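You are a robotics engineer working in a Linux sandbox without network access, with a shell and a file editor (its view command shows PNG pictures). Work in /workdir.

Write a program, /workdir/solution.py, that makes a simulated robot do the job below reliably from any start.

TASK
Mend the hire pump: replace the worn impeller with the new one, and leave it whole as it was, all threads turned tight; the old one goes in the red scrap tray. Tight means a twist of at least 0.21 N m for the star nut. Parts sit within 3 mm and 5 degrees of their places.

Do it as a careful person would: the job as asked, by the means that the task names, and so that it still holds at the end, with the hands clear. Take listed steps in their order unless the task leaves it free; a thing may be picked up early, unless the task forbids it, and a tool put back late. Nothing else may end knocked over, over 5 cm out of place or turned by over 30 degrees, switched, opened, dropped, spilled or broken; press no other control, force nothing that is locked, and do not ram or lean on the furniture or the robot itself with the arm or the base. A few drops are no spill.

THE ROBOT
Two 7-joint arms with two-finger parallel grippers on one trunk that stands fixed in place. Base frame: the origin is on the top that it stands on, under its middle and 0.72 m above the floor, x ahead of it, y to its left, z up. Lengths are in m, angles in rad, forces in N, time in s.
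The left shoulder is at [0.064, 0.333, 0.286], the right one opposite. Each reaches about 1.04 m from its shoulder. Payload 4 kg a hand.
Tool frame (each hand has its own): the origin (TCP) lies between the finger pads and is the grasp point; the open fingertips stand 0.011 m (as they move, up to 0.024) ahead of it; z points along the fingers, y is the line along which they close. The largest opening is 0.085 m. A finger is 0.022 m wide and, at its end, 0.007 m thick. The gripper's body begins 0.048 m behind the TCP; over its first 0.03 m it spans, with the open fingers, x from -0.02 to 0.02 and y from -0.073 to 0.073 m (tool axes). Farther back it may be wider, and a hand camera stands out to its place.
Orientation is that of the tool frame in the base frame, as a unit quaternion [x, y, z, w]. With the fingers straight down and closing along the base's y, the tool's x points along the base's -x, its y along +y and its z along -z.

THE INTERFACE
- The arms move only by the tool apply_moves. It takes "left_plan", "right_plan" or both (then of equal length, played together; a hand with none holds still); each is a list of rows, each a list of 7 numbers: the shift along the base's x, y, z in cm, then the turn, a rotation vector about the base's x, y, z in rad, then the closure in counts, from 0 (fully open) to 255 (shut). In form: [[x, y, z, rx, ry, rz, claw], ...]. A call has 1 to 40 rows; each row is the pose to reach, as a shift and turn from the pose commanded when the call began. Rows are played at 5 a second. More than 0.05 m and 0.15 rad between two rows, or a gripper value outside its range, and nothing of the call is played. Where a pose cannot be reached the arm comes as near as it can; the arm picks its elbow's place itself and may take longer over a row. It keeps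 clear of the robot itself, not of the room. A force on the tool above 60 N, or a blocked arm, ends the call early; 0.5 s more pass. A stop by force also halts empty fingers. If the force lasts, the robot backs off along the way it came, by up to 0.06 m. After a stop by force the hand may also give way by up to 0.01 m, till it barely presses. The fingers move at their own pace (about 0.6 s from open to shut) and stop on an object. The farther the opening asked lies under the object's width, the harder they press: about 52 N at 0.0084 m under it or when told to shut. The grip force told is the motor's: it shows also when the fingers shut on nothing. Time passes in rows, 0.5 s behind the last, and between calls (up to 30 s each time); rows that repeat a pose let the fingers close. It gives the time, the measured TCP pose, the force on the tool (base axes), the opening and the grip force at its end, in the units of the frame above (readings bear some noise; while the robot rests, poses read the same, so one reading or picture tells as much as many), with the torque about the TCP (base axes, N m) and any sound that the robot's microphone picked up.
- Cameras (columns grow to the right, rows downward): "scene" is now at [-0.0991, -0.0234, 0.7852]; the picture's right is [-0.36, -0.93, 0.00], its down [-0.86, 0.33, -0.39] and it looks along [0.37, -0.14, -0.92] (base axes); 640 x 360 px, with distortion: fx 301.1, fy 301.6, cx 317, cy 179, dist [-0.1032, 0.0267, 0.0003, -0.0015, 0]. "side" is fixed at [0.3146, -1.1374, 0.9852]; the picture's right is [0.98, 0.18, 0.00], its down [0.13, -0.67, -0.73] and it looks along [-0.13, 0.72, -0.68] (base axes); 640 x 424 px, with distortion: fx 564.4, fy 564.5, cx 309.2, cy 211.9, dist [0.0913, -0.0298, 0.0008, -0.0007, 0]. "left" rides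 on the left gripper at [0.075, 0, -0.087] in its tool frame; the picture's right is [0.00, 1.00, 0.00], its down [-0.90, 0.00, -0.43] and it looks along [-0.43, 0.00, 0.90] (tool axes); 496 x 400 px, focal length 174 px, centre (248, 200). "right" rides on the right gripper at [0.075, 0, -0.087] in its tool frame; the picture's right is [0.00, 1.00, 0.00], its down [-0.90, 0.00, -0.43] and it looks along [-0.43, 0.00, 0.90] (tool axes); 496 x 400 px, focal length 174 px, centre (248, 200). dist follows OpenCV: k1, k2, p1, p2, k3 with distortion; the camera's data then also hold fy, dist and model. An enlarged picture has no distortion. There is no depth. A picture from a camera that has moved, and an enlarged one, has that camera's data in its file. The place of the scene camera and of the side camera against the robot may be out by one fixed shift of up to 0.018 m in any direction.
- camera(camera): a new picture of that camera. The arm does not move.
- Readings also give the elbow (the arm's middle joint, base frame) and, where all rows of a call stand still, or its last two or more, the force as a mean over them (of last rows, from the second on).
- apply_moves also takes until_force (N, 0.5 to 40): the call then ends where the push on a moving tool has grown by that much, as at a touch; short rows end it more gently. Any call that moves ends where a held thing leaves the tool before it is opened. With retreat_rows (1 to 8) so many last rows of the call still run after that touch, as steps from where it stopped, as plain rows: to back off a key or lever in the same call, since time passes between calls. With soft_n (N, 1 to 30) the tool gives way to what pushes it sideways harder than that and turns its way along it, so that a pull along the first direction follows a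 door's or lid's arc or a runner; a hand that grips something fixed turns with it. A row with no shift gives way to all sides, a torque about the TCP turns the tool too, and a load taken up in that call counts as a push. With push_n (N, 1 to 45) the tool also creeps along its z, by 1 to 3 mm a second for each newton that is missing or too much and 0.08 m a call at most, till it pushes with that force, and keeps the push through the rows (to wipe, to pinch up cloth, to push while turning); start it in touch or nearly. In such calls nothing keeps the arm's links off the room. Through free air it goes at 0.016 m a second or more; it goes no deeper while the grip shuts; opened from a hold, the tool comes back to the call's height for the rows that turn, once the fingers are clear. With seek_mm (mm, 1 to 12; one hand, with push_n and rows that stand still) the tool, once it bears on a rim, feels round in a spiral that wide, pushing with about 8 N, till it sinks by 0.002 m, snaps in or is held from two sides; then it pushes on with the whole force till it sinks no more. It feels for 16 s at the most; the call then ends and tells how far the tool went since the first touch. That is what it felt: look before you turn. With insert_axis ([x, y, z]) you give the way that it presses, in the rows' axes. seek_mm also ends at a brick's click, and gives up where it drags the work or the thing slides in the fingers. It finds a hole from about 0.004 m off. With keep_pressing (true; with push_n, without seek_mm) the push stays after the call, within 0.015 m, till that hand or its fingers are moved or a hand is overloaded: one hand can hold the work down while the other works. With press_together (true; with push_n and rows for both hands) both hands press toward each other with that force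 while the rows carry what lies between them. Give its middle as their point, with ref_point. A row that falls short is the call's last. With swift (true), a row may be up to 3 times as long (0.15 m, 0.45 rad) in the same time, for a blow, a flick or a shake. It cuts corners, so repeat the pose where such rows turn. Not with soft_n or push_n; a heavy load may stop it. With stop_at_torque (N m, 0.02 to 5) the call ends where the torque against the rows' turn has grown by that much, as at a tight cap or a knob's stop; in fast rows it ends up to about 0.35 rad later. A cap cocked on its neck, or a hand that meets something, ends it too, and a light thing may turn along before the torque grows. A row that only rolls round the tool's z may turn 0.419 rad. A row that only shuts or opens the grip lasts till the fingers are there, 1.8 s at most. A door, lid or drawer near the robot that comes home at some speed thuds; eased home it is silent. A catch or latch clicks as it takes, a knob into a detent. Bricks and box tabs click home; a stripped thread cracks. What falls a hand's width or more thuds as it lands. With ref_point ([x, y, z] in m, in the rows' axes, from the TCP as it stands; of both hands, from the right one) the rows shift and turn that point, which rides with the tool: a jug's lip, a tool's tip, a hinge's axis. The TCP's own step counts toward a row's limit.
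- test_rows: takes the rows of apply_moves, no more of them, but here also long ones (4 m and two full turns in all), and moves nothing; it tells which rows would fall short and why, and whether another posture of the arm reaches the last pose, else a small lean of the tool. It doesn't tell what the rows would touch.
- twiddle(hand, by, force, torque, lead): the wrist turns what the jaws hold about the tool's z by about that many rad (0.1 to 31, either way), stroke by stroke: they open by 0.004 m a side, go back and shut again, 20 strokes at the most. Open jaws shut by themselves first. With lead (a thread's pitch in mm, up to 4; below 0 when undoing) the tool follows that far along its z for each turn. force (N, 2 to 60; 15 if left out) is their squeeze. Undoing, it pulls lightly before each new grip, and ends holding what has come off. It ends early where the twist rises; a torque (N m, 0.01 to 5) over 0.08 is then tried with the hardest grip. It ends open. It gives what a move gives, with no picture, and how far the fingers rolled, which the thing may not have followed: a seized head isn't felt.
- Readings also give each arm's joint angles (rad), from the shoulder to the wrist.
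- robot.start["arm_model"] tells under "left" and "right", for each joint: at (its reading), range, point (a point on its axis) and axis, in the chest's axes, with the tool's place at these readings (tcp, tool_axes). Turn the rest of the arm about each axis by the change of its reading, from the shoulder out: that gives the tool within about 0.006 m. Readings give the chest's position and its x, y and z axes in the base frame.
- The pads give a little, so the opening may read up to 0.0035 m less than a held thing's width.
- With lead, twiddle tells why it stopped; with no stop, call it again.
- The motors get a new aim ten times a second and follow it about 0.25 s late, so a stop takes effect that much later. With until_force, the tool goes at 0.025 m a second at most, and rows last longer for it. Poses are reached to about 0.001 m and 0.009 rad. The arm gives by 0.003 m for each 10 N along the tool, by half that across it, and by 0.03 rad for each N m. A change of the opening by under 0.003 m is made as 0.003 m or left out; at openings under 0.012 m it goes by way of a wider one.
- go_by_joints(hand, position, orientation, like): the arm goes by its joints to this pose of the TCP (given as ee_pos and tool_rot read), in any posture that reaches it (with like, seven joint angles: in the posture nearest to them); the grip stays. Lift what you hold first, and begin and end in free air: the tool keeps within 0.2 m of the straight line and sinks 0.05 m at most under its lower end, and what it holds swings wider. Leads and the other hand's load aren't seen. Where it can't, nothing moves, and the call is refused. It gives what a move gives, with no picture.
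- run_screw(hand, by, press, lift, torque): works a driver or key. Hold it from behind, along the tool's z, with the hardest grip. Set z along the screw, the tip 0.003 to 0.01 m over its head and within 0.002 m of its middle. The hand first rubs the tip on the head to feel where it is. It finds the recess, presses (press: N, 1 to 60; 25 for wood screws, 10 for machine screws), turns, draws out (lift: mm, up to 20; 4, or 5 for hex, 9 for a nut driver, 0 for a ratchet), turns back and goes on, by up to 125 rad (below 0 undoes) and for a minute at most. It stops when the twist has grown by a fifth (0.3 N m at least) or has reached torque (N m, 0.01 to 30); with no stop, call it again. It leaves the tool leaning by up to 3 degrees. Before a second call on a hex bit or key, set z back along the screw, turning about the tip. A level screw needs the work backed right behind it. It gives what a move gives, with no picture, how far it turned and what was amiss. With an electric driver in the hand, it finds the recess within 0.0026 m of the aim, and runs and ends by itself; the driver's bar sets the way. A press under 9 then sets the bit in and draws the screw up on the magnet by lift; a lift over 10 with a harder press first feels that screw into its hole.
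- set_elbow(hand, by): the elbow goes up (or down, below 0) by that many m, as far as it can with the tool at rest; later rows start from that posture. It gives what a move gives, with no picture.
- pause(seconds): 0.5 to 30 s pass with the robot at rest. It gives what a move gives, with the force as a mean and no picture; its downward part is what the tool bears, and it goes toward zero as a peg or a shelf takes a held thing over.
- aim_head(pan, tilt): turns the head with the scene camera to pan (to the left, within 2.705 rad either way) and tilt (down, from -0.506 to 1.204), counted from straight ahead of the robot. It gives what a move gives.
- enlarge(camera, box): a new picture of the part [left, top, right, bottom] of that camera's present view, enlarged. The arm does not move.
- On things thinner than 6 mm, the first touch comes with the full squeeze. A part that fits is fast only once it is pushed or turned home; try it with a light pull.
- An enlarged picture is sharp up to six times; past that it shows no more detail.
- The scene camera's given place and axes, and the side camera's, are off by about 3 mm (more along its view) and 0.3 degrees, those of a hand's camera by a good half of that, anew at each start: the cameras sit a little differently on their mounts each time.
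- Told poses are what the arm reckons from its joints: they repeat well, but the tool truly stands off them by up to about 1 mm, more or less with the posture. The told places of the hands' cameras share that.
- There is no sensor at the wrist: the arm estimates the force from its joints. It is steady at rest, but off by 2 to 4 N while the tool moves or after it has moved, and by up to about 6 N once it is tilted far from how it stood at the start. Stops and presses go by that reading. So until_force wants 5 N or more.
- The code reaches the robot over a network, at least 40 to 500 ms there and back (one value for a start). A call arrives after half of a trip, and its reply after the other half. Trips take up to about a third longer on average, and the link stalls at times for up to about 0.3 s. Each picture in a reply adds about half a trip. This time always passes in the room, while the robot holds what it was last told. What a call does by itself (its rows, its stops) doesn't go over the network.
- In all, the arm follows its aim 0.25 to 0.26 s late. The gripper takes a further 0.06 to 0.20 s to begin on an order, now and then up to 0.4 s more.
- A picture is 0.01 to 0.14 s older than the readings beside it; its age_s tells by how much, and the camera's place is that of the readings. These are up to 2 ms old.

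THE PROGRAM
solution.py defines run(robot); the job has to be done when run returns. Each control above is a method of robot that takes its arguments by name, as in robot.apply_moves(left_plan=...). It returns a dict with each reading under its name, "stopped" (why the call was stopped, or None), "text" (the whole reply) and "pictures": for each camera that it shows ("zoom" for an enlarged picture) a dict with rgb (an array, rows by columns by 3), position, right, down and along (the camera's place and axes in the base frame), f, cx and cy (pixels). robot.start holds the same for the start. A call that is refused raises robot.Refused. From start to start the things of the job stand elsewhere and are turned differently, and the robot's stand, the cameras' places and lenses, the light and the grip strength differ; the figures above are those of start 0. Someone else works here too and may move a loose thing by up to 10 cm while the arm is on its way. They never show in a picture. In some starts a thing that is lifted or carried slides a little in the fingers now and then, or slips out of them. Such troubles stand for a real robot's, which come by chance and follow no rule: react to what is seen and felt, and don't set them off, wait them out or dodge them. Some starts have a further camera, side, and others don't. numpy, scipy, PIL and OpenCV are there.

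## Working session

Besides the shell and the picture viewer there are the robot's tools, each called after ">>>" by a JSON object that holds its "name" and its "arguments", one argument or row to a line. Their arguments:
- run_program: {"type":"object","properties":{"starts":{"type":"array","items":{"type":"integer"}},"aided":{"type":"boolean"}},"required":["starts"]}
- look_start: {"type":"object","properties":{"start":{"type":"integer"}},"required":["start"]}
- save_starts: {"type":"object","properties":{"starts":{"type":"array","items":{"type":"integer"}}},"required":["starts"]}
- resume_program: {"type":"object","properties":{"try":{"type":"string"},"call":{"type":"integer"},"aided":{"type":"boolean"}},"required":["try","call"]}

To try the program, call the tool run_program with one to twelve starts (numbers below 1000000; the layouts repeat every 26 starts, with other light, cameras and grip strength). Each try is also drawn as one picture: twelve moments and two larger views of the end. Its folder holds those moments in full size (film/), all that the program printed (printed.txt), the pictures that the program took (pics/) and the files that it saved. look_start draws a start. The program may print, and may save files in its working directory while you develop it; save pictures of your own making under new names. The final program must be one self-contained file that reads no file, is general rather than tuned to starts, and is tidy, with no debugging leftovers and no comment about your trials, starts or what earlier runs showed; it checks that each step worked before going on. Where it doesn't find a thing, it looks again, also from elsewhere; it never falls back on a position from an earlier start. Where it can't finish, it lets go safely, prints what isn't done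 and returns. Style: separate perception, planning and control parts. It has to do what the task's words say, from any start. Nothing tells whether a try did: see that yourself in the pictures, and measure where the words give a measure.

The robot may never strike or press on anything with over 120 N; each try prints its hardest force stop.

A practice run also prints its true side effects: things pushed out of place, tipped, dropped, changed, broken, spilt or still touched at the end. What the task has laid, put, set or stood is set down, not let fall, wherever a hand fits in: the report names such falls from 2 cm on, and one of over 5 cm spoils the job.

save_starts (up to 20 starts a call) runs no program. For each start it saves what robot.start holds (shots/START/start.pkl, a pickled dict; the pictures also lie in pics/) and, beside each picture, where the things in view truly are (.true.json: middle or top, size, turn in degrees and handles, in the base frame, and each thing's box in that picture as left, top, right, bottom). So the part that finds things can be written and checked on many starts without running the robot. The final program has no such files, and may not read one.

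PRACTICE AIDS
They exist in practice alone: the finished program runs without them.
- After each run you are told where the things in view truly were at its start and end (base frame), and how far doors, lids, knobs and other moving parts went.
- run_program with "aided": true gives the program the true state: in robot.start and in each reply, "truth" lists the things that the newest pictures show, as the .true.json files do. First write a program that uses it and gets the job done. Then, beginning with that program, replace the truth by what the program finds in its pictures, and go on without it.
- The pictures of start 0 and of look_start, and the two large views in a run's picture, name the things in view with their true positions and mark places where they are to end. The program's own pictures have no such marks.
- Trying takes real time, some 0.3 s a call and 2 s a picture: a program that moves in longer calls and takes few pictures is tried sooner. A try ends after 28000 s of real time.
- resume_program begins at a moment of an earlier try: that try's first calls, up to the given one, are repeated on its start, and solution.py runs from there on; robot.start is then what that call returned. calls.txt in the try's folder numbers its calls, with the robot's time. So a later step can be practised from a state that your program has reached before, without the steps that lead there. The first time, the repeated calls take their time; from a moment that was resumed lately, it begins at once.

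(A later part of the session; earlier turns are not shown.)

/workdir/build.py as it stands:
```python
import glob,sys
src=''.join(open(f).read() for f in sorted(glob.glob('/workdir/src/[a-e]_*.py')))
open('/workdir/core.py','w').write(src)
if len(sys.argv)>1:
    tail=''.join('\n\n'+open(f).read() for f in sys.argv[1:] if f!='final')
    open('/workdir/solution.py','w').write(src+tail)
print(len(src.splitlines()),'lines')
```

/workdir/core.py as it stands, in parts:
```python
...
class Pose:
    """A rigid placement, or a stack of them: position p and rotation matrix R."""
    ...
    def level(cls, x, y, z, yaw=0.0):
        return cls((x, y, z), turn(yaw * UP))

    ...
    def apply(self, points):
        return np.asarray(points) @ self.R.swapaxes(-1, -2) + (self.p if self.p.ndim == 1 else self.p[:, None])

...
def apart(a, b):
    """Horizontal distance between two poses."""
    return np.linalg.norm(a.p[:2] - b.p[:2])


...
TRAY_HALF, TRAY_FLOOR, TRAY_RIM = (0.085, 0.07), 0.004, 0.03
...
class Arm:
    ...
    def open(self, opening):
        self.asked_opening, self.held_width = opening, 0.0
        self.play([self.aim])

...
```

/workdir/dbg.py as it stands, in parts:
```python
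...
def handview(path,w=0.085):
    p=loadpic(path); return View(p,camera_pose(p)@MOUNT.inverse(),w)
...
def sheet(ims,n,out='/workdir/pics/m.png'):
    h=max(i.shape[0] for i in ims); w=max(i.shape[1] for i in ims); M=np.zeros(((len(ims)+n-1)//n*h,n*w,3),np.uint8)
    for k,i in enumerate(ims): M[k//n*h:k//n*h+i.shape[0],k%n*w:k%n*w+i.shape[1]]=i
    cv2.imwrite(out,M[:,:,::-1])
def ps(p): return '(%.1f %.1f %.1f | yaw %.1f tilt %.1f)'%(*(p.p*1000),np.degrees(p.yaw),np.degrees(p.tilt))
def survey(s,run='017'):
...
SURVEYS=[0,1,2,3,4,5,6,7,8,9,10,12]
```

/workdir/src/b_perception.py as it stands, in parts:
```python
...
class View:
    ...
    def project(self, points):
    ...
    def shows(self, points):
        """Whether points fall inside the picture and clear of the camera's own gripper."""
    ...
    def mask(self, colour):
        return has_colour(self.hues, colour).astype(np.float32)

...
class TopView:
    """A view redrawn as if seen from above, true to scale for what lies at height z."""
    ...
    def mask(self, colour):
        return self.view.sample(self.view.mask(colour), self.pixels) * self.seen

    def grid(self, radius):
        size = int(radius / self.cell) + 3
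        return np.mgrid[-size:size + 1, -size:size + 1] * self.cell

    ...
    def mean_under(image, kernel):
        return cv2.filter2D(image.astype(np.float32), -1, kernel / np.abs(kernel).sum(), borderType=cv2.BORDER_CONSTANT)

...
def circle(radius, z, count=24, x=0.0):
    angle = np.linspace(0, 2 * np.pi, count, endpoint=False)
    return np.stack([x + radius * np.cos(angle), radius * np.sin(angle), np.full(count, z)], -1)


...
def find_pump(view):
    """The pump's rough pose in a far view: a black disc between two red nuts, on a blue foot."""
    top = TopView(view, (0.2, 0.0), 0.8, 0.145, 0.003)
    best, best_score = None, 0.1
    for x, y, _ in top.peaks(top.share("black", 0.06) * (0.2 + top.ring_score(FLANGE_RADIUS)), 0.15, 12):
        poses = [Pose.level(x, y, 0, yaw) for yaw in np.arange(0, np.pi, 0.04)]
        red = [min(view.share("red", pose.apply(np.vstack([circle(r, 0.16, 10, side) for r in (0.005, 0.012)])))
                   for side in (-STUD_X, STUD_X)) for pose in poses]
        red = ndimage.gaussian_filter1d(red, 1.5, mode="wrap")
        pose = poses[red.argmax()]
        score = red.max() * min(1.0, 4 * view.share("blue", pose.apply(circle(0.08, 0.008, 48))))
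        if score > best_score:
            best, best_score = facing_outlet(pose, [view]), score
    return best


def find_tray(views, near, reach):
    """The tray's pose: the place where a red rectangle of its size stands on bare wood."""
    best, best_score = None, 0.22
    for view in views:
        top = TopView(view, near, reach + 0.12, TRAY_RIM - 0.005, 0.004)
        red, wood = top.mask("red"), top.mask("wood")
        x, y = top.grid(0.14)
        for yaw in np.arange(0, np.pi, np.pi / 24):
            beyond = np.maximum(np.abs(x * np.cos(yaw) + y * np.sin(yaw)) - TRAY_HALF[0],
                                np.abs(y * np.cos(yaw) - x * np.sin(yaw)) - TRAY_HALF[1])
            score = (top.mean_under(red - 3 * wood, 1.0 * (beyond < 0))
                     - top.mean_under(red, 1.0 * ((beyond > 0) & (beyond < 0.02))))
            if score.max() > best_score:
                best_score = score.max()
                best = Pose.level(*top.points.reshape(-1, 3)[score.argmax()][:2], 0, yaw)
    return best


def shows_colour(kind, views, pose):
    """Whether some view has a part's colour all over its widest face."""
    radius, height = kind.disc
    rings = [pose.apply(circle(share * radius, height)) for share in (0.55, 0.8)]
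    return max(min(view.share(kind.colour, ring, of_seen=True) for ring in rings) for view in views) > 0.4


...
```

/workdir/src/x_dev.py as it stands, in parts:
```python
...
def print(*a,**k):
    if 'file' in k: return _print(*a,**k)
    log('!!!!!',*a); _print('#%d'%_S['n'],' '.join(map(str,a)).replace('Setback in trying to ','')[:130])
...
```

```bash
cd /workdir && cat src/d_control.py
```

```text
# =================================================================== control

class Rig:
    """The robot, with its latest readings and the sounds heard."""

    def __init__(self, robot):
        self.robot, self.readings, self.sounds = robot, robot.start, ""

    def call(self, control, **arguments):
        try:
            reply = getattr(self.robot, control)(**arguments)
        except self.robot.Refused as refusal:
            raise Setback(f"{control} was refused: {refusal}") from refusal
        if "left_ee_pos" in reply:
            self.readings = reply
        self.sounds += " ".join(line for line in reply["text"].splitlines() if line.startswith("heard"))
        return reply

    def look(self, pan):
        self.call("aim_head", pan=float(np.clip(pan, -2.7, 2.7)), tilt=1.2)
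        return View(self.call("camera", camera="scene")["pictures"]["scene"])


class Slip(Setback):
    """What was held has left the fingers."""


class Arm:
    """One arm with its gripper and camera. It keeps track of the pose last commanded, its aim."""

    def __init__(self, rig, name):
        self.rig, self.name = rig, name
        start = rig.readings
        base = start["arm_model"][name]["point"][0]
        self.reach = Reach(np.add(start["chest position"], (base[0], base[1], 0)))
        self.aim, self.aim_is_sure = self.tool, True
        self.asked_opening, self.held_width = FULL_OPENING, 0.0
        self.mount = self.tool.inverse() @ camera_pose(start["pictures"][name])
        self.lens = View(start["pictures"][name])
        self.correction = np.zeros(6)

    def reading(self, what):
        return self.rig.readings[f"{self.name}_{what}"]

    @property
    def tool(self):
        return Pose(self.reading("ee_pos"), Rotation.from_quat(self.reading("tool_rot")).as_matrix())

    @property
    def opening(self):
        return self.reading("width")

    @property
    def links(self):
        joints = self.reach.shoulder, self.reading("elbow"), self.reach.wrist(self.tool), self.tool.p
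        return [Rod(start, end, radius) for start, end, radius in zip(joints, joints[1:], (0.055, 0.055, 0.09))]

    def rows(self, poses):
        claw = int(round(255 * (1 - np.clip(self.asked_opening / FULL_OPENING, 0, 1))))
        rows, last = [], np.zeros(3)
        for pose in poses:
            vector = turn_vector(pose.R @ self.aim.R.T)
            last = min(vector, vector - 2 * np.pi * unit(vector), key=lambda way: np.linalg.norm(way - last))
            rows.append([*map(float, 100 * (pose.p - self.aim.p)), *map(float, last), claw])
        return {f"{self.name}_plan": rows}

    def can_reach(self, poses):
        """Whether the arm itself says that it can go through these poses."""
        rows = self.reach.route([self.aim, *poses], 0.2, 0.7)[:40]
        with suppress(Setback):
            return "fall short" not in self.rig.call("test_rows", **self.rows(rows))["text"]
        return False

    def play(self, poses, **options):
        """Runs the tool through poses. Returns why it was stopped, or None."""
        poses, stopped = list(poses), None
        while poses and not stopped:
            batch, poses = poses[:40], poses[40:]
            stopped = self.rig.call("apply_moves", **self.rows(batch), **options)["stopped"]
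            self.aim = batch[-1]
            if stopped or "push_n" in options:
                self.aim, self.aim_is_sure = self.tool, False
        if self.opening < self.held_width - 0.008:
            self.held_width = 0.0
            raise Slip("it slipped out of the fingers")
        return stopped

    def move(self, goal, stride=0.045):
        """Goes to a pose in free air, and brings the aim into line with where the tool is."""
        stopped = self.play(self.reach.route([self.aim, goal], stride))
        miss = np.concatenate([self.tool.p - self.aim.p, turn_vector(self.tool.R @ self.aim.R.T)])
        off, turned = np.linalg.norm(miss.reshape(2, 3), axis=1)
        sure = self.aim_is_sure and off < 0.003 and turned < 0.02
        self.aim, self.aim_is_sure = self.aim.nudged(miss * (0.3 if sure else 1.0)), True
        if stopped or off > 0.008 or turned > 0.06:
            raise Setback(stopped or "the arm fell short")

    def probe(self, z, force, stride=0.003):
        """Goes straight up or down toward a height until the force grows by so much; returns whether it did."""
        start, was_sure = self.aim, self.aim_is_sure
        rises = np.linspace(0, z - start.p[2], int(abs(z - start.p[2]) / stride) + 2)[1:]
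        touched = bool(self.play([start.raised(rise) for rise in rises], until_force=force))
        if touched:
            self.aim, self.aim_is_sure = start.raised(self.tool.p[2] - start.p[2]), was_sure
        return touched

    def seek(self, force, width):
        """Feels round under a downward push until the held part sinks."""
        self.play([self.aim] * 2, push_n=force, seek_mm=width, insert_axis=[0, 0, -1])

    def roll(self, angle, rise=0.0, axis=None, **options):
        """Turns the tool about the vertical through itself or through a point; returns the angle turned."""
        start, step = self.aim, 0.4 if axis is None else 0.14
        axis = start.p if axis is None else axis
        shares = np.linspace(0, 1, int(abs(angle) / step) + 2)[1:]
        self.play([start.turned_about(axis, share * angle).raised(share * rise) for share in shares], **options)
        return self.reach.roll(self.aim) - self.reach.roll(start)

    @property
    def turned_over(self):
        """Whether the shoulder has flipped, which leaves its joints near their ends."""
        first, _, third = self.reading("joint angles")[:3]
        return max(abs(first + self.reach.swing(self.reach.wrist(self.tool))), abs(third)) > 2.0

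    def turn_back(self):
        """Brings the arm into its plain posture, with the tool ending where it is."""
        tool = self.tool
        like = [-self.reach.swing(self.reach.wrist(tool)), 0.0, 0.0, 1.5, 0.0, 1.7, -self.reach.roll(tool)]
        self.rig.call("go_by_joints", hand=self.name, position=tool.p.tolist(),
                      orientation=Rotation.from_matrix(tool.R).as_quat().tolist(), like=list(map(float, like)))
        self.aim, self.aim_is_sure = self.tool, False

    def open(self, opening):
        self.asked_opening, self.held_width = opening, 0.0
        self.play([self.aim])

    def grip(self, width):
        """Shuts the fingers on something of this width."""
        self.open(0.0)
        if abs(self.opening - width + 0.001) > 0.005:
            raise Slip("the fingers did not close on it")
        self.held_width = self.opening

    def look(self, points=None):
        """A picture of the hand's camera, enlarged round some points if they are given."""
        if points is None:
            picture = self.rig.call("camera", camera=self.name)["pictures"][self.name]
        else:
            self.lens.camera = self.tool @ self.mount
            size = np.array(self.lens.rgb.shape[1::-1])
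            pixels = self.lens.project(points)
            half = size / 2 * np.clip(((np.ptp(pixels, axis=0) + 45) / size).max(), 1 / 5, 1)
            middle = np.clip((pixels.min(0) + pixels.max(0)) / 2, half, size - half)
            box = [int(round(edge)) for edge in (*(middle - half), *(middle + half))]
            picture = self.rig.call("enlarge", camera=self.name, box=box)["pictures"]["zoom"]
        return View(picture, camera_pose(picture) @ self.mount.inverse(), self.opening, self.correction)


class Hand:
    """What one arm does with the pump's parts. Each skill checks its own outcome and raises a Setback if it failed."""
    PITCH, THREAD = 0.001, 0.006

    def __init__(self, arm, site):
        self.arm, self.site, self.planner = arm, site, Planner(site, arm.reach)
        self.part = self.grip = None  # the part in the fingers, and the tool's pose in that part's frame

    # ---- getting about

    def way(self, goal, spheres, before=(), but=()):
        """A free way to a pose that the arm bears out, from here or on from the end of another way."""
        for corners in self.planner.paths([self.arm.aim, *before][-1], goal, spheres, but):
            if self.arm.can_reach([*before, *corners]):
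                return [*before, *corners]
        raise NoWay("there is no free way for the hand")

    def spheres(self, opening=0.0):
        return hand_spheres(max(self.arm.opening, opening), *((self.part.kind, self.grip) if self.part else ()))

    def travel(self, goal, opening=None):
        corners = self.way(goal, self.spheres(opening or 0.0))
        if opening is not None:
            self.arm.asked_opening = opening
        for corner in corners:
            self.arm.move(corner, 0.03 if self.part else 0.045)

    def rest(self):
        """Goes up and out to the arm's own side."""
        swing = 1.35 * self.arm.reach.side
        self.travel(tool_pose(self.arm.reach.perch(swing), swing))

    def untwist(self):
        """If the arm's shoulder has turned over, goes up to where it can be turned back in free air, and does so."""
        arm = self.arm
        if arm.turned_over:
            perch = arm.reach.carried(arm.aim, arm.reach.perch(arm.reach.swing(arm.aim.p)))
            with suppress(Setback):
                for corner in next(self.planner.paths(arm.aim, perch, self.spheres()), ()):
                    arm.move(corner, 0.03)
            with suppress(Setback):
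                if arm.tool.p[2] > perch.p[2] - 0.05:
                    arm.turn_back()

    # ---- looking

    def look_from(self, place, roll=0.0):
        self.travel(self.planner.viewpoint(place, roll), FULL_OPENING)
        return self.arm.look()

    def views_from(self, places):
        """A view from each of those places that the hand can get to, with the camera to either side in turn."""
        for index, place in enumerate(places):
            with suppress(NoWay):
                yield self.look_from(place, (-1) ** index)

    def sight(self, part, shift=0.012):
        """Whether a part shows close to where it should be. Takes down its pose, or that it is lost."""
        view = self.arm.look(part.pose.apply(part.kind.shape.points))
        self.site.note(part, measure(part.kind, [view], part.pose, (shift, shift, 0), np.pi if part.kind is NUT else 0.3))
        return part.where != "lost"

    def examine(self, part, place):
        """Whether a part lies at a place, any way up, as seen from several sides. Takes down its pose."""
        views = []
        surroundings = place + (part.kind.shape.radius + 0.015) * np.vstack([np.eye(3), -np.eye(3)])
        for tool in islice(self.planner.lookouts(part, place, self.arm.mount.p), 7):
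            with suppress(NoWay):
                self.travel(tool, FULL_OPENING)
                views.append(self.arm.look(surroundings))
            if len(views) == 3:
                break
        self.site.note(part, measure_loose(part.kind, views, place) if len(views) > 1 else None)
        return part.where != "lost"

    def leads(self, part):
        """Places where a lost part may be: its seat if it was there, then patches of its colour, the nearest first."""
        last, pump, middle = part.pose.levelled(0).p, self.site.pump.p, part.kind.middle * UP
        if apart(part.pose, part.home) < 0.02:
            yield part.home.p + middle
        for view in self.views_from([last + 0.3 * UP] * 2 + self.planner.tour()):
            places = (patches(part.kind, view, view.tool.levelled(0).p + middle, 1.2 * view.tool.p[2])
                      + patches(part.kind, view, pump + HOUSING_TOP * UP + middle, 0.1))
            places = [place for place in places if self.site.could_be(part, place)]
            yield from sorted(places, key=lambda place: np.linalg.norm((place - last)[:2]))[:3]

    def find(self, part):
        """Searches for a part if it is lost."""
        examined = []
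        for place in self.leads(part) if part.where == "lost" else ():
            if all(np.linalg.norm(place - other) > 0.025 for other in examined):
                examined.append(place)
                if self.examine(part, place) or len(examined) == 8:
                    break
        if part.where == "lost":
            raise Setback(f"the {part.kind.name} is nowhere to be seen")

    # ---- taking and putting

    def choose(self, part, targets):
        """The best pick for which there is a way there and on: the part's pose, the grip and the target."""
        kind = part.kind
        for source, grip, target in self.planner.picks(part, targets)[:8]:
            with suppress(NoWay):
                way = self.way((source @ grip).raised(HOVER), self.spheres(kind.grip_width + 0.022))
                way += [source @ grip, kind.freed(source) @ grip]
                way = self.way(kind.freed(target) @ grip, hand_spheres(kind.grip_width, kind, grip), way, [part])
                if self.arm.can_reach(way + [target @ grip]):
                    return source, grip, target
        raise NoWay(f"the {kind.name} cannot be taken where it has to go")

    def take(self, part, targets):
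        """Grips a part so that it can go to one of the targets, and lifts it. Returns that target."""
        for _ in range(4):
            self.find(part)
            self.untwist()
            source, grip, target = self.choose(part, targets)
            self.travel((source @ grip).raised(HOVER), part.kind.grip_width + 0.022)
            if part.where == "pump" or self.sight(part) and apart(source, part.pose) < 0.01:
                break
        else:
            raise Setback(f"the {part.kind.name} does not stay where it was seen")
        source = part.pose if part.kind.has_ears else Pose(part.pose.p, source.R)
        self.arm.move((source @ grip).raised(0.03))
        if self.arm.probe((source @ grip).p[2], 10, 0.005):
            raise Setback(f"the fingers met something over the {part.kind.name}")
        self.close_on(part, source)
        self.lift()
        return target

    def close_on(self, part, pose):
        self.part = part
        self.arm.grip(part.kind.grip_width)
        self.grip = pose.inverse() @ self.arm.aim

    @property
    def held_pose(self):
        return self.arm.tool @ self.grip.inverse()

    def lift(self):
        """Draws the held part slowly up until it is free."""
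        self.part.where, pose = "hand", self.held_pose
        self.arm.move(self.arm.aim.raised(self.part.kind.freed(pose).p[2] - pose.p[2]), 0.003)

    def bring_over(self, target):
        """Carries the part to just over a pose, and lines it up with that pose as it is seen to lie in the fingers."""
        kind = self.part.kind
        self.travel(kind.freed(target) @ self.grip)
        view = self.arm.look(self.held_pose.apply(kind.shape.points))
        pose = measure_held(kind, view, self.grip)
        if pose is not None:
            self.grip = pose.inverse() @ view.tool
            self.arm.move(kind.freed(target) @ self.grip)

    def settle(self, target):
        """Lowers the part until it bears; returns whether it has come down to the target."""
        for force in (6, 8):
            self.arm.probe((target @ self.grip).p[2] - 0.006, force)
            if self.held_pose.p[2] - target.p[2] < 0.0045:
                return True
        return False

    def release(self, pose, where):
        self.part.pose, self.part.where = pose, where
        opening, self.part = self.part.kind.grip_width + 0.014, None
        self.arm.open(opening)
        self.arm.move(self.arm.aim.raised(HOVER), 0.015)

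    def put_down(self, target):
        part = self.part
        self.bring_over(target)
        if not self.settle(target):
            part.shunned.append(target)
            raise Setback("something is in the way")
        self.release(target, "loose")
        if not self.sight(part):
            raise Setback(f"the {part.kind.name} is not where it was put")

    def park(self, part):
        """Puts a part on the bench, leaving room for those that are to follow. It is taken first unless it is held."""
        for _ in range(10):
            spot = self.planner.parking([part] + [other for other in self.site.to_park if other is not part], self.grip)[part]
            with suppress(NoWay):
                return self.put_down(self.planner.best_hold(part, self.grip, [spot])[0] if self.part else self.take(part, [spot]))
            part.shunned.append(spot)
        raise NoWay(f"there is no way to a free spot for the {part.kind.name}")

    def recover(self, setback):
        """Brings the hand back to free air and empty, with what it holds put down on the bench."""
        part = self.part
        if part and isinstance(setback, Slip):
            part.pose, part.where = self.held_pose if part.where == "hand" else part.pose, "lost"
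        if part and part.where == "hand":
            if self.held_pose.p[2] < part.kind.entry + 0.008:
                self.lift()
            self.untwist()
            return self.park(part)
        self.part = None
        self.arm.open(min(self.arm.opening + 0.014, FULL_OPENING))
        self.arm.move(self.arm.aim.raised(np.clip(0.25 - self.arm.aim.p[2], 0, HOVER)), 0.015)

    # ---- fitting

    def insert(self, target):
        """Lowers the held part over its studs or shaft until it rests at the target."""
        for _ in range(3):
            self.bring_over(target)
            if not self.settle(target):
                self.arm.seek(8, 4)
            if self.held_pose.p[2] - target.p[2] < 0.0045 and apart(self.held_pose, target) < 0.005:
                return
            self.lift()
        raise Setback(f"the {self.part.kind.name} does not go on")

    def fit(self, part):
        """Takes a loose part to its place in the pump, and looks that it lies there."""
        target = self.take(part, [part.home])
        self.insert(target)
        self.release(target, "pump")
        if not self.sight(part, 0.008) or part.where != "pump":
            raise Setback(f"the {part.kind.name} does not sit in its place")

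    def press_home(self, part):
        """Presses on a part's middle with shut fingers until it snaps in."""
        arm, upright = self.arm, grips(part.kind)[0]
        top = part.home.raised(part.kind.shape.height + 0.024 - part.kind.grip_height)
        tool = self.planner.best_hold(part, upright, [top])[0] @ upright
        self.travel(tool.raised(0.03))
        arm.open(0.0)
        arm.probe(tool.p[2] - 0.006, 8)
        start = arm.aim
        while "snap" not in arm.rig.sounds and arm.reading("force")[2] < 50 and start.p[2] - arm.aim.p[2] < 0.035:
            if arm.play([arm.aim.raised(-0.002)]):
                break
        arm.play([start])
        arm.move(start.raised(0.03))
        if "snap" not in arm.rig.sounds:
            raise Setback(f"the {part.kind.name} did not snap home")

    # ---- the star nuts

    def free_stroke(self, nut):
        """The headings between which the hand can turn a nut, in the order that undoes it."""
        place = nut.home.p + NUT.grip_height * UP
        for margin in (0.015, 0.03, 0.045):
            ends = self.planner.stroke(place, margin)
            tools = [tool_pose(place, direction) for direction in np.linspace(*ends, 5)]
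            with suppress(NoWay):
                if self.arm.can_reach(self.way(tools[0].raised(HOVER), hand_spheres(0.044), but=[nut]) + tools):
                    return ends
        raise NoWay("the arm cannot turn the nut")

    def regrip(self, nut, direction):
        """Takes a new hold on a nut that sits on its stud."""
        tool = tool_pose((*nut.home.p[:2], nut.pose.p[2] + NUT.grip_height), direction)
        if self.part is nut:
            self.arm.open(0.044)
            self.arm.roll(self.arm.reach.roll(tool) - self.arm.reach.roll(self.arm.aim))
            self.arm.move(tool)
        else:
            self.travel(tool.raised(HOVER), 0.044)
            self.arm.move(tool.raised(0.025))
            if self.arm.probe(tool.p[2], 10, 0.005):
                raise Setback("the fingers met something over the nut")
        self.close_on(nut, Pose.level(*nut.home.p[:2], nut.pose.p[2], direction - np.pi / 2))

    def wind(self, nut, direction, **options):
        """Turns the gripped nut until the hand has a heading, following the thread."""
        angle = wrap(direction - self.arm.reach.swing(nut.home.p)) - self.arm.reach.roll(self.arm.aim)
        rise = np.clip(nut.pose.p[2] + self.PITCH * angle / (2 * np.pi), NUT.seat, NUT.seat + self.THREAD) - nut.pose.p[2]
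        turned = self.arm.roll(angle, rise, **options)
        nut.pose = nut.pose.raised(rise * turned / angle)
        return abs(turned)

    def comes_off(self):
        """Pulls lightly on the gripped nut; if it stays, the hand goes back."""
        start = self.arm.aim
        self.arm.probe(start.p[2] + 0.006, 8, 0.001)
        if self.arm.tool.p[2] - start.p[2] > 0.004:
            return True
        self.arm.play([start])
        return False

    def unscrew(self, nut):
        """Undoes a nut and lifts it off its stud."""
        first, last = self.free_stroke(nut)
        turned = 0.0
        while turned < 12 * 2 * np.pi:
            self.regrip(nut, first)
            turned += self.wind(nut, last)
            if nut.pose.p[2] > NUT.seat + self.THREAD / 2 and self.comes_off():
                return self.lift()
        raise Setback("the nut does not come off")

    def start_nut(self, nut):
        """Takes a loose nut, sets it on its stud and turns it until the thread holds it."""
        last, first = self.free_stroke(nut)
        self.take(nut, [nut.home])
        target = Pose.level(*nut.home.p[:2], NUT.seat + self.THREAD, first - np.pi / 2)
        for _ in range(3):
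            self.insert(target)
            nut.pose = target
            self.wind(nut, last, axis=nut.home.p)
            if not self.comes_off():
                nut.where = "pump"
                return
            self.lift()
        raise Setback("the nut does not catch its thread")

    def nip(self, nut, first, last):
        """Turns the gripped nut on in small steps; returns whether it has become tight.

        The wrist reads a twist only roughly, so the nut counts as tight when that reading is far above the
        0.21 N m asked, or when its lobes have twice forced the fingers apart, which takes twice as much.
        """
        idle, narrowest, lobes = self.arm.reading("moment")[2], self.arm.opening, 0
        for direction in np.arange(first, last, -0.09)[1:]:
            self.wind(nut, direction)
            narrowest = min(narrowest, self.arm.opening)
            if self.arm.opening - narrowest > 0.0006:
                narrowest, lobes = self.arm.opening, lobes + 1
            if lobes == 2 or self.arm.reading("moment")[2] - idle > 0.9:
                return True
        return False

    def tighten(self, nut):
        """Runs a nut down its stud, briskly until it nears its seat, and nips it tight."""
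        last, first = self.free_stroke(nut)
        seated = False
        for _ in range(int(9 * 2 * np.pi / (first - last))):
            self.regrip(nut, first)
            if not seated and nut.pose.p[2] > NUT.seat + self.PITCH * (first - last) / (2 * np.pi):
                seated = self.wind(nut, last, stop_at_torque=0.4) < first - last - 0.1 and nut.pose.p[2] < NUT.seat + self.PITCH
            elif self.nip(nut, first, last):
                return self.release(nut.home, "pump")
        self.unscrew(nut)
        raise Setback("the nut does not run down and get tight")
```

```bash
cd /workdir && cat src/e_job.py; sed -n 1,48p src/x_dev.py; cat t9.py lg.py dbg.py
```

```text
# =================================================================== the job

class Job:
    """The repair, step by step. Each step begins with an empty hand and can be tried again after a setback."""
    ATTEMPTS = 8

    def __init__(self, robot):
        self.rig = Rig(robot)
        arms = [Arm(self.rig, name) for name in ("left", "right")]
        self.site = Site([arm.reach.shoulder for arm in arms])
        self.worker, self.helper = (Hand(arm, self.site) for arm in arms)
        self.hand, self.site.idle_arm = self.worker, self.helper.arm.links
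        self.nuts = [Part(NUT, Pose(), Pose(), "pump") for _ in range(2)]
        self.strainer, self.wear_plate, self.worn = (Part(kind, Pose(), Pose(), "pump")
                                                     for kind in (STRAINER, WEAR_PLATE, WORN_IMPELLER))
        self.new = Part(NEW_IMPELLER, Pose(), Pose(), "lost")
        self.cover = [*self.nuts, self.strainer, self.wear_plate]
        self.first_views = [View(robot.start["pictures"][name]) for name in ("scene", "left", "right")]

    def steps(self):
        return [("find the pump", self.find_pump), ("survey the bench", self.survey),
                *[(f"take off the {part.kind.name}", partial(self.strip, part)) for part in self.cover],
                ("put the worn impeller in the scrap tray", self.scrap),
                ("fit the new impeller", partial(self.fit, self.new)),
                ("press the new impeller home", lambda: self.hand.press_home(self.new)),
                *[(f"refit the {part.kind.name}", partial(self.fit, part)) for part in (self.wear_plate, self.strainer)],
                *[("screw a star nut tight", partial(self.screw_on, nut)) for nut in self.nuts],
                ("take the hand away", self.withdraw)]

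    def run(self):
        steps = self.steps()
        for index, (name, step) in enumerate(steps):
            if not self.attempt(name, step):
                self.give_up()
                print("Not done:", "; ".join(name for name, _ in steps[index:]))
                return
        print("The pump has its new impeller and is whole and tight; the worn one lies in the scrap tray.")

    def attempt(self, name, step):
        setback = None
        for _ in range(self.ATTEMPTS):
            try:
                if setback:
                    self.hand.recover(setback)
                self.hand.untwist()
                step()
                return True
            except Setback as error:
                setback = error
                print(f"Setback in trying to {name}: {error}")
        return False

    def give_up(self):
        """Lets go of what the hand holds, without letting it fall, and takes the hand away."""
        self.attempt("let go", lambda: self.hand.recover(None))
        self.attempt("take the hand away", self.withdraw)

    def use(self, hand):
        """Changes hands; the one that was at work goes to rest."""
        if hand is not self.hand:
            self.hand.rest()
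            self.hand, self.site.idle_arm = hand, self.hand.arm.links

    # ---- getting to know the site

    def find_pump(self):
        """Takes both arms out of the way, finds the pump from the head, and chooses the arm that can work on it."""
        self.use(self.helper)
        self.use(self.worker)
        views = chain(self.first_views[:1], map(self.rig.look, (0, -1, 1)))
        self.site.pump = pump = next(filter(None, map(find_pump, views)), None)
        if pump is None:
            raise Setback("the pump is not to be seen")
        studs = pump.apply([(-STUD_X, 0, 0), (STUD_X, 0, 0)])
        self.worker, self.helper = sorted((self.worker, self.helper), key=lambda hand: hand.arm.reach.strain(studs))
        self.use(self.worker)

    def survey(self):
        """Maps the bench, measures the pump and calibrates the hand's camera on it."""
        site, hand, arm = self.site, self.hand, self.hand.arm
        pan = np.arctan2(site.pump.p[1], site.pump.p[0] + 0.1)
        far = [self.rig.look(pan + side) for side in (0, -1.2, 1.2)]
        others = [self.helper.arm.look()] + self.first_views
        near = list(hand.views_from(hand.planner.tour()))
        site.bench = Bench(far + near + others, site.blocks(), site.pump)
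        close = []
        for roll, z in ((-2.1, 0.27), (-0.7, 0.25), (0.7, 0.27), (2.1, 0.25)):
            direction = arm.reach.swing(site.pump.p) + roll
            hand.travel(hand.planner.clear_above(tool_pose(site.pump.p + z * UP, direction) @ Pose((-0.03, 0, 0))))
            near.append(arm.look())
            close.append(arm.look(site.pump.apply(circle(0.1, 0.15))))
        far.append(self.rig.look(1.35 * arm.reach.side))
        measured = calibrate(close, site.pump)
        if measured is None:
            raise Setback("the close views do not bear the pump out")
        shift = measured[0].p - fit(PUMP_LID, far[:1], site.pump, (0.008, 0.008, 0))[0].p
        site.pump, arm.correction = facing_outlet(measured[0], near), measured[1]
        for view in far + self.first_views[:1]:
            view.correct(np.array([*shift @ view.told.R, 0, 0, 0]))
        for view in near:
            view.correct(arm.correction)
        self.place_parts(far[:1] + near)
        site.bench = Bench(far + near + others, site.blocks(), site.pump)

    def place_parts(self, views):
        site = self.site
        for part in (self.strainer, self.wear_plate, self.worn, self.new):
            part.pose = part.home = site.pump.raised(part.kind.seat)
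        for nut, side in zip(self.nuts, (-1, 1)):
            nut.pose = nut.home = site.pump @ Pose((side * STUD_X, 0, NUT.seat))
        site.parts, site.to_park = [*self.cover, self.worn, self.new], list(self.cover)
        site.tray = find_tray(views, site.pump.p, 0.5)
        if site.tray is None:
            raise Setback("the scrap tray is not to be seen")
        site.note(self.new, next((pose for view in views for pose in locate(NEW_IMPELLER, view, site.pump.p, 0.6)), None))
        self.hand.find(self.new)

    # ---- taking the pump apart

    def strip(self, part):
        """Takes a part of the cover off the pump and parks it on the bench."""
        self.hand.find(part)
        if part.where == "pump" and part.kind is NUT:
            self.hand.unscrew(part)
        if part.pose.p[2] > HOUSING_TOP / 2:
            self.hand.park(part)
        self.site.to_park.remove(part)

    def take_with_either_hand(self, part, choices):
        """Takes a part, with the working hand if it can, for the first choice of targets that serves. Returns the target."""
        for hand, targets in product((self.worker, self.helper), filter(None, choices)):
            self.use(hand)
            with suppress(NoWay):
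                return hand.take(part, targets)
        raise NoWay(f"neither hand can move the {part.kind.name}")

    def tray_spots(self):
        return [self.site.tray @ Pose((x, 0, TRAY_FLOOR)) for x in (0, -0.018, 0.018)]

    def look_for_tray(self):
        self.site.tray = find_tray([self.hand.arm.look()], self.site.tray.p, 0.15) or self.site.tray

    def scrap(self):
        target = self.take_with_either_hand(self.worn, [self.tray_spots()])
        self.hand.travel(target.raised(0.1) @ self.hand.grip)
        self.look_for_tray()
        self.hand.put_down(self.hand.planner.best_hold(self.worn, self.hand.grip, self.tray_spots())[0])
        self.hand.travel(self.hand.planner.viewpoint(self.worn.pose.p + 0.2 * UP))
        self.look_for_tray()
        if np.any(abs(self.site.tray.inverse().apply(self.worn.pose.p)[:2]) > np.subtract(TRAY_HALF, 0.03)):
            raise Setback("the worn impeller is not in the tray")

    # ---- putting it together

    def fetch(self, part):
        """Sees to it that the working hand can take a part to the pump, by moving it or setting it upright if need be."""
        for _ in range(5):
            self.use(self.worker)
            self.hand.find(part)
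            with suppress(NoWay):
                if part.where == "pump" or self.hand.choose(part, [part.home]):
                    return
            rests = [rest for rest in NUT_RESTS if rest.tilt < part.pose.tilt + 0.3] if part.kind is NUT else [Pose()]
            part.shunned.append(part.pose)
            target = self.take_with_either_hand(part, [self.hand.planner.handy_spots(part, rest) for rest in rests])
            self.hand.put_down(target)
        raise Setback(f"the {part.kind.name} cannot be brought to hand")

    def fit(self, part):
        self.fetch(part)
        if part.where != "pump":
            self.hand.fit(part)

    def screw_on(self, nut):
        self.fetch(nut)
        if nut.where != "pump":
            self.hand.start_nut(nut)
        self.hand.tighten(nut)

    def withdraw(self):
        self.hand.look_from(self.site.pump.p + 0.36 * UP)


def run(robot):
    Job(robot).run()
import pickle, time, traceback
_LOG=[None]; _S={'n':0,'T':{},'t0':time.time(),'job':None,'k':0,'ims':[]}
def log(*a):
    if _LOG[0] is None: _LOG[0]=open('log.txt','w')
    print(*a,file=_LOG[0],flush=True)
def _f(a,n=1): return '['+' '.join('%.*f'%(n,x) for x in a)+']'
def _ps(p): return 'None' if p is None else '(%.1f %.1f %.1f y%.1f t%.1f)'%(*(p.p*1000),np.degrees(p.yaw),np.degrees(p.tilt))
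_call=Rig.call
def _logged(self,c,**k):
    _S['n']+=1
    r=_call(self,c,**k)
    opt={a:b for a,b in k.items() if not a.endswith('_plan')}
    if 'left_ee_pos' in r and c!='aim_head':
        h=k.get('hand') or ('right' if 'right_plan' in k else 'left'); rows=k.get(h+'_plan',[[0]*7])
        T=Pose(r[h+'_ee_pos'],Rotation.from_quat(r[h+'_tool_rot']).as_matrix())
        extra=[l[:150] for l in r['text'].split('\n') if not l.startswith(('left_','right_','chest','head','clock','left joints','right joints','stopped'))]
        log('#%d'%_S['n'],h[0],'t%.0f'%r['clock'],c if c!='apply_moves' else '%dr'%len(rows),_f(np.array(rows[-1][:3])*10),'%.2f'%rows[-1][5],rows[-1][6],opt or '','->',_f(T.p*1000),'h%.1f'%np.degrees(wrap(heading(T))),'l%.1f'%np.degrees(np.arccos(min(1,-T.R[2,2]))),'F',_f(r[h+'_force']),'M',_f(r[h+'_moment'],2),'w%.1f'%(r[h+'_width']*1000),'q',_f(r[h+'_joint angles']),(r['stopped'] or '').replace('stopped in ','')[:75],extra or '')
    else: log('#%d'%_S['n'],c,r['text'][:200] if c=='test_rows' else k.get('box',''))
    if r.get('pictures') and 'truth' in r:
        _S['truth']=r['truth']
        for t in r['truth']:
            if t['name'] in('scrap',): continue
            key=(t['name'],tuple(t.get('centre',t.get('top'))),t.get('yaw'),t.get('tilt'))
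            if key not in _S['T']: _S['T'][key]=1; log('      T',*key,t.get('foot_top_z'))
    return r
Rig.call=_logged
def _overlay(view,shape,pose,text):
    k=2; im=cv2.resize(view.rgb,None,fx=k,fy=k,interpolation=cv2.INTER_CUBIC)
    keep=shape.visible_from(pose.inverse().apply(view.camera.p))&view.shows(pose.apply(shape.points))
    for u in view.project(pose.apply(shape.points[keep])): cv2.circle(im,tuple(int(x) for x in np.rint(((u+0.5)*k-0.5)*16)),18,(0,255,0),-1,cv2.LINE_AA,4)
    im=cv2.resize(im,(496,400),interpolation=cv2.INTER_AREA); cv2.putText(im,text,(4,16),0,0.5,(255,0,255),1)
    cv2.imwrite('fit_%03d_%d.jpg'%(_S['n'],_S['k']),im[:,:,::-1]); _S['k']+=1
_fit=fit
def fit(*a,**k):
    r=_fit(*a,**k); _S['fit']=r; return r
_measure=measure; _REC=[]
def _slim(v):
    v=copy(v); v.__dict__.pop('hues',None); v.__dict__.pop('tone',None); return {k:((x.p,x.R) if isinstance(x,Pose) else x) for k,x in v.__dict__.items()}
def _col(kind,views,pose): return max(min(v.share(kind.colour,pose.apply(circle(s*kind.disc[0],kind.disc[1])),of_seen=True) for s in(.55,.8)) for v in views)
_loose=measure_loose
def measure_loose(kind,views,near):
    t0=time.time(); r=_loose(kind,views,near)
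    log('      LOOSE',kind.name,len(views),_ps(r),'%.1fs'%(time.time()-t0))
    for v in views: _overlay(v,kind.shape,r or Pose(near),'loose '+_ps(r))
    pickle.dump((kind.name,[_slim(v) for v in views],near,_S.get('truth')),open('l_%03d.pkl'%_S['n'],'wb'))
    return r
_tray=find_tray
def find_tray(views,near,reach):
from dbg import *
from topview import truths
import time,sys
ims=[]
def mksite(s):
    st,V,T=survey(s); Z=[v for v in V if v.kind=='zoom']
    rough=find_pump(V[0]); pump,c=calibrate(Z,rough)
    H=[v for v in V if v.kind=='left' and not v.first]; S=[v for v in V if v.kind=='scene' and not v.first]
    for v in H: v.correct(c)
    seen,sup=fit(PUMP_LID,[S[-1]],rough,(.008,.008,0)); sh=pump.p-seen.p
    for v in S: v.correct(np.array([*(sh@v.told.R),0,0,0]))
    class R: start=st; Refused=ValueError
    j=Job(R); j.site.pump=pump=facing_outlet(pump,H)
    j.site.idle_arm=[Rod((.06,-.33,.286),(.06,-.33,.7),.055),Rod((.06,-.33,.7),(.128,-.63,.745),.055),Rod((.128,-.63,.745),(.128,-.63,.436),.09)]
    j.hand.find=lambda p:p.where=='lost' and print('NOT FOUND')
    j.place_parts(H+S); j.site.bench=Bench(S+H,j.site.blocks(),pump)
    for t in truths(s): T.setdefault(t['name'],t)
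    return j,T
def draw(j,T,plan,text):
    b=j.site.bench
    hgt=(b.taken*np.arange(1,b.taken.shape[2]+1)).max(-1)
    im=np.zeros(hgt.shape+(3,),np.uint8); im[b.bare]=(200,170,130); im[hgt>0]=cv2.applyColorMap((hgt*8).astype(np.uint8),cv2.COLORMAP_JET)[:,:,::-1][hgt>0]
    im[np.min([k.gap(b.points) for k in j.site.blocks()],0)<=0]=(90,90,90)
    K=3.4; im=cv2.resize(im[::-1,::-1],None,fx=K,fy=K,interpolation=cv2.INTER_NEAREST); px=lambda q:(int((.905-q[1])*100*K),int((.905-q[0])*100*K))
    for part,P in plan.items():
        for x,r in part.kind.footprint: cv2.circle(im,px(P.apply([x,0,0])),int(r*100*K),{'star nut':(255,0,0),'strainer':(0,0,0),'wear plate':(255,255,255)}[part.kind.name],2)
    im=im[50:460,70:560].copy(); cv2.putText(im,text,(5,20),0,.6,(255,255,255),1); return im
def lean(g): return round(float(np.degrees(np.arccos(np.clip(-g.R[2,2],-1,1)))))
if __name__=='__main__':
  for s in SURVEYS:
    j,T=mksite(s); P=j.hand.planner; t0=time.time()
    print(s,'imp err',np.round((j.new.pose.p-T['new impeller']['centre'])[:2]*1000,1),end=' ')
    try: plan=P.parking(j.cover,None)
    except Setback as e: print(e); plan={}
    t1=time.time()
    L=[]
    for part,tg in [(p,[plan[p]]) for p in (j.strainer,j.wear_plate) if plan]+[(j.worn,j.tray_spots()),(j.new,[j.new.home])]:
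        w=P.picks(part,tg); L.append((len(w),lean(w[0][1]) if w else None))
    print('t %.1f %.1f'%(t1-t0,time.time()-t1),L,'stroke',[round(np.ptp(P.stroke(n.home.p+.029*UP,.015)),1) for n in j.nuts])
    ims.append(draw(j,T,plan,str(s)))
  sheet(ims,4)
import sys,re
d,a,b=sys.argv[1],int(sys.argv[2]),int(sys.argv[3]); mode=sys.argv[4] if len(sys.argv)>4 else ''
n=0
for l in open(f'/workdir/runs/{d}/log.txt'):
    m=re.match(r'#(\d+) ',l)
    if m: n=int(m.group(1))
    if not a<=n<=b: continue
    if 'q' not in mode: l=re.sub(r' q \[[^]]*\]','',l)
    if 'm' not in mode: l=re.sub(r' M \[\S+ \S+ (\S+)\]',r' Mz\1',l)
    l=re.sub(r"row (\d+) \((left|right) hand\): ",r'STOP\1 ',l).replace("{'until_force': ","{uf").replace('the force on the tool changed by as much as was asked','force')
    if 's' in mode and m and 'STOP' not in l and 'heard' not in l and 'short' not in l and 'reach,' not in l: continue
    if 'S' in mode and m: continue
    print(l.rstrip()[:230])
import json,cv2,numpy as np,pickle
import core
from core import *
np.set_printoptions(precision=4,suppress=True,linewidth=200)
MOUNT=Pose([0.0753,0,-0.0867],np.column_stack([[0,1,0],[-0.9028,0,-0.43],[-0.43,0,0.9028]]))
def loadpic(path):
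    p=json.load(open(path+'.json')); p={k:(np.array(v) if isinstance(v,list) else v) for k,v in p.items()}
    p['rgb']=cv2.imread(path+'.png')[:,:,::-1].copy(); return p
def handview(path,w=0.085):
    p=loadpic(path); return View(p,camera_pose(p)@MOUNT.inverse(),w)
def overlay(view,items,k=2,crop=None,text=''):
    im=cv2.resize(view.rgb,None,fx=k,fy=k,interpolation=cv2.INTER_CUBIC)
    for shape,pose,*col in items:
        keep=shape.visible_from(pose.inverse().apply(view.camera.p))&view.shows(pose.apply(shape.points))
        for u in view.project(pose.apply(shape.points[keep])):
            cv2.circle(im,tuple(int(x) for x in np.rint(((u+0.5)*k-0.5)*16)),14,col[0] if col else (0,255,0),-1,cv2.LINE_AA,4)
    if crop is not None:
        c=((view.project(items[0][1].p+items[0][0].height/2*UP)+0.5)*k).astype(int); h=crop//2
        im=cv2.copyMakeBorder(im,h,h,h,h,cv2.BORDER_CONSTANT); c=np.clip(c,0,np.array(im.shape[1::-1])-crop); im=im[c[1]:c[1]+crop,c[0]:c[0]+crop].copy()
    cv2.putText(im,text,(4,16),0,0.5,(255,0,255),1); return im
def sheet(ims,n,out='/workdir/pics/m.png'):
    h=max(i.shape[0] for i in ims); w=max(i.shape[1] for i in ims); M=np.zeros(((len(ims)+n-1)//n*h,n*w,3),np.uint8)
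    for k,i in enumerate(ims): M[k//n*h:k//n*h+i.shape[0],k%n*w:k%n*w+i.shape[1]]=i
    cv2.imwrite(out,M[:,:,::-1])
def ps(p): return '(%.1f %.1f %.1f | yaw %.1f tilt %.1f)'%(*(p.p*1000),np.degrees(p.yaw),np.degrees(p.tilt))
def survey(s,run='017'):
    rec=pickle.load(open(f'/workdir/runs/{run}_start{s}/survey.pkl','rb')); st=rec[0][1]
    tool=lambda r,h:Pose(r[h+'_ee_pos'],Rotation.from_quat(r[h+'_tool_rot']).as_matrix())
    mounts={h:tool(st,h).inverse()@camera_pose(st['pictures'][h]) for h in('left','right')}
    out=[]; T={}
    for c,x in rec:
        rd=x.get('readings',x)
        for t in x.get('truth',[]): T[t['name']]=t
        for k,p in x['pictures'].items():
            h='left' if k=='zoom' else k
            v=View(p,camera_pose(p)@mounts[h].inverse(),rd[h+'_width']) if h in mounts else View(p)
            v.kind=k; v.first=c=='start'; v.readings=rd; out.append(v)
    return st,out,T
SURVEYS=[0,1,2,3,4,5,6,7,8,9,10,12]
```

```bash
cd /workdir && python3 - <<'E'
import re
p='src/b_perception.py'; s=open(p).read()
a=s.index('def find_tray'); b=s.index('def shows_colour')
s=s[:a]+'''def find_tray(views, near, reach):
    """The tray's pose: the place within reach of another where a red rectangle of its size stands on bare wood."""
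    best, best_score = None, 0.3
    for view in views:
        top = TopView(view, near, reach + 0.12, TRAY_RIM - 0.005, 0.004)
        red, wood = top.mask("red"), top.mask("wood") * (1 - top.mask("rust"))
        within = np.linalg.norm((top.points - near)[..., :2], axis=-1) < reach
        x, y = top.grid(0.14)
        for yaw in np.arange(0, np.pi, np.pi / 24):
            beyond = np.maximum(np.abs(x * np.cos(yaw) + y * np.sin(yaw)) - TRAY_HALF[0],
                                np.abs(y * np.cos(yaw) - x * np.sin(yaw)) - TRAY_HALF[1])
            score = within * (top.mean_under(red - 3 * wood, 1.0 * (beyond < 0))
                              - top.mean_under(red, 1.0 * ((beyond > 0) & (beyond < 0.02))))
            if score.max() > best_score:
                best_score = score.max()
                best = Pose.level(*top.points.reshape(-1, 3)[score.argmax()][:2], 0, yaw)
    return best


'''+s[b:]
open(p,'w').write(s)
E
python3 build.py; cat > t19.py <<'E'
from dbg import *
import glob,core,inspect
src=inspect.getsource(core.find_tray).replace('None, 0.3','None, 0.0').replace('return best','return best,best_score').replace('def find_tray','def ft')
exec(src,core.__dict__)
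ims=[]
for run,tray in [('023_start12',(.2,-.25,90)),('022_start0',(.2,-.45,90)),('022_start7',(.601,-.177,135)),('022_start15',(.1,.15,90))]:
    fs=sorted(glob.glob(f'runs/{run}/pics/*_left.png'))
    fs=[f for f in fs if int(f.split('/')[-1][:3])>250][:2]
    for f,w in zip(fs,(0.026,0.085)):
        v=handview(f[:-4],w); T=Pose.level(*tray[:2],0,np.radians(tray[2]))
        r,sc=core.ft([v],T.p+(0.03,0.02,0),0.12); print(f,r and ps(r),round(sc,2))
        im=v.rgb.copy(); pts=(r or T).apply([(x,y,0.025) for x in np.linspace(-.085,.085,18) for y in np.linspace(-.07,.07,15)])
        for u,s in zip(v.project(pts),v.shows(pts)): cv2.circle(im,tuple(map(int,u)),1,(0,255,0) if s else (255,0,255),-1)
        ims.append(im)
sheet(ims,4)
for s in SURVEYS:
    st,V,T=survey(s); Z=[v for v in V if v.kind=='zoom']
    rough=find_pump(V[0]); H=[v for v in V if v.kind=='left' and not v.first]; S=[v for v in V if v.kind=='scene' and not v.first]
    r,sc=core.ft(S[-1:]+H,rough.p,0.55); t=[v for k,v in T.items() if 'tray' in k][0]
    print(s,ps(r),round(sc,2),t.get('centre',t.get('top')),t.get('yaw'),round(apart(r,rough),2))
E
python3 t19.py
```

```text
1850 lines
runs/023_start12/pics/319_left.png (198.0 -250.0 0.0 | yaw 90.0 tilt 0.0) 0.52
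runs/023_start12/pics/330_left.png (198.0 -250.0 0.0 | yaw 90.0 tilt 0.0) 0.71
runs/022_start0/pics/319_left.png (198.0 -450.0 0.0 | yaw 90.0 tilt 0.0) 0.43
runs/022_start0/pics/331_left.png (202.0 -450.0 0.0 | yaw 90.0 tilt 0.0) 0.68
runs/022_start7/pics/305_left.png (599.0 -181.0 0.0 | yaw 135.0 tilt 0.0) 0.44
runs/022_start7/pics/317_left.png (599.0 -181.0 0.0 | yaw 135.0 tilt 0.0) 0.69
runs/022_start15/pics/350_left.png (98.0 150.0 0.0 | yaw 90.0 tilt 0.0) 0.45
runs/022_start15/pics/362_left.png (102.0 150.0 0.0 | yaw 90.0 tilt 0.0) 0.64
0 (199.0 -443.0 0.0 | yaw 90.0 tilt 0.0) 0.9 [0.2, -0.45, 0.015] 90.0 0.25
1 (197.0 -450.0 0.0 | yaw 90.0 tilt 0.0) 0.9 [0.2, -0.45, 0.015] 90.0 0.25
2 (199.0 -451.0 0.0 | yaw 90.0 tilt 0.0) 0.86 [0.2, -0.45, 0.015] 90.0 0.25
3 (563.0 -136.0 0.0 | yaw 135.0 tilt 0.0) 0.84 [0.566, -0.141, 0.015] 135.0 0.25
4 (199.0 -449.0 0.0 | yaw 90.0 tilt 0.0) 0.9 [0.2, -0.45, 0.015] 90.0 0.25
5 (203.0 -447.0 0.0 | yaw 90.0 tilt 0.0) 0.9 [0.2, -0.45, 0.015] 90.0 0.24
6 (200.0 -347.0 0.0 | yaw 90.0 tilt 0.0) 0.89 [0.2, -0.35, 0.015] 90.0 0.25
7 (596.0 -177.0 0.0 | yaw 135.0 tilt 0.0) 0.87 [0.601, -0.177, 0.015] 135.0 0.25
8 (604.0 -177.0 0.0 | yaw 135.0 tilt 0.0) 0.85 [0.601, -0.177, 0.015] 135.0 0.25
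9 (98.0 148.0 0.0 | yaw 90.0 tilt 0.0) 0.89 [0.1, 0.15, 0.015] -90.0 0.25
10 (100.0 147.0 0.0 | yaw 90.0 tilt 0.0) 0.88 [0.1, 0.15, 0.015] -90.0 0.25
12 (201.0 -248.0 0.0 | yaw 90.0 tilt 0.0) 0.92 [0.2, -0.25, 0.015] 90.0 0.26
```

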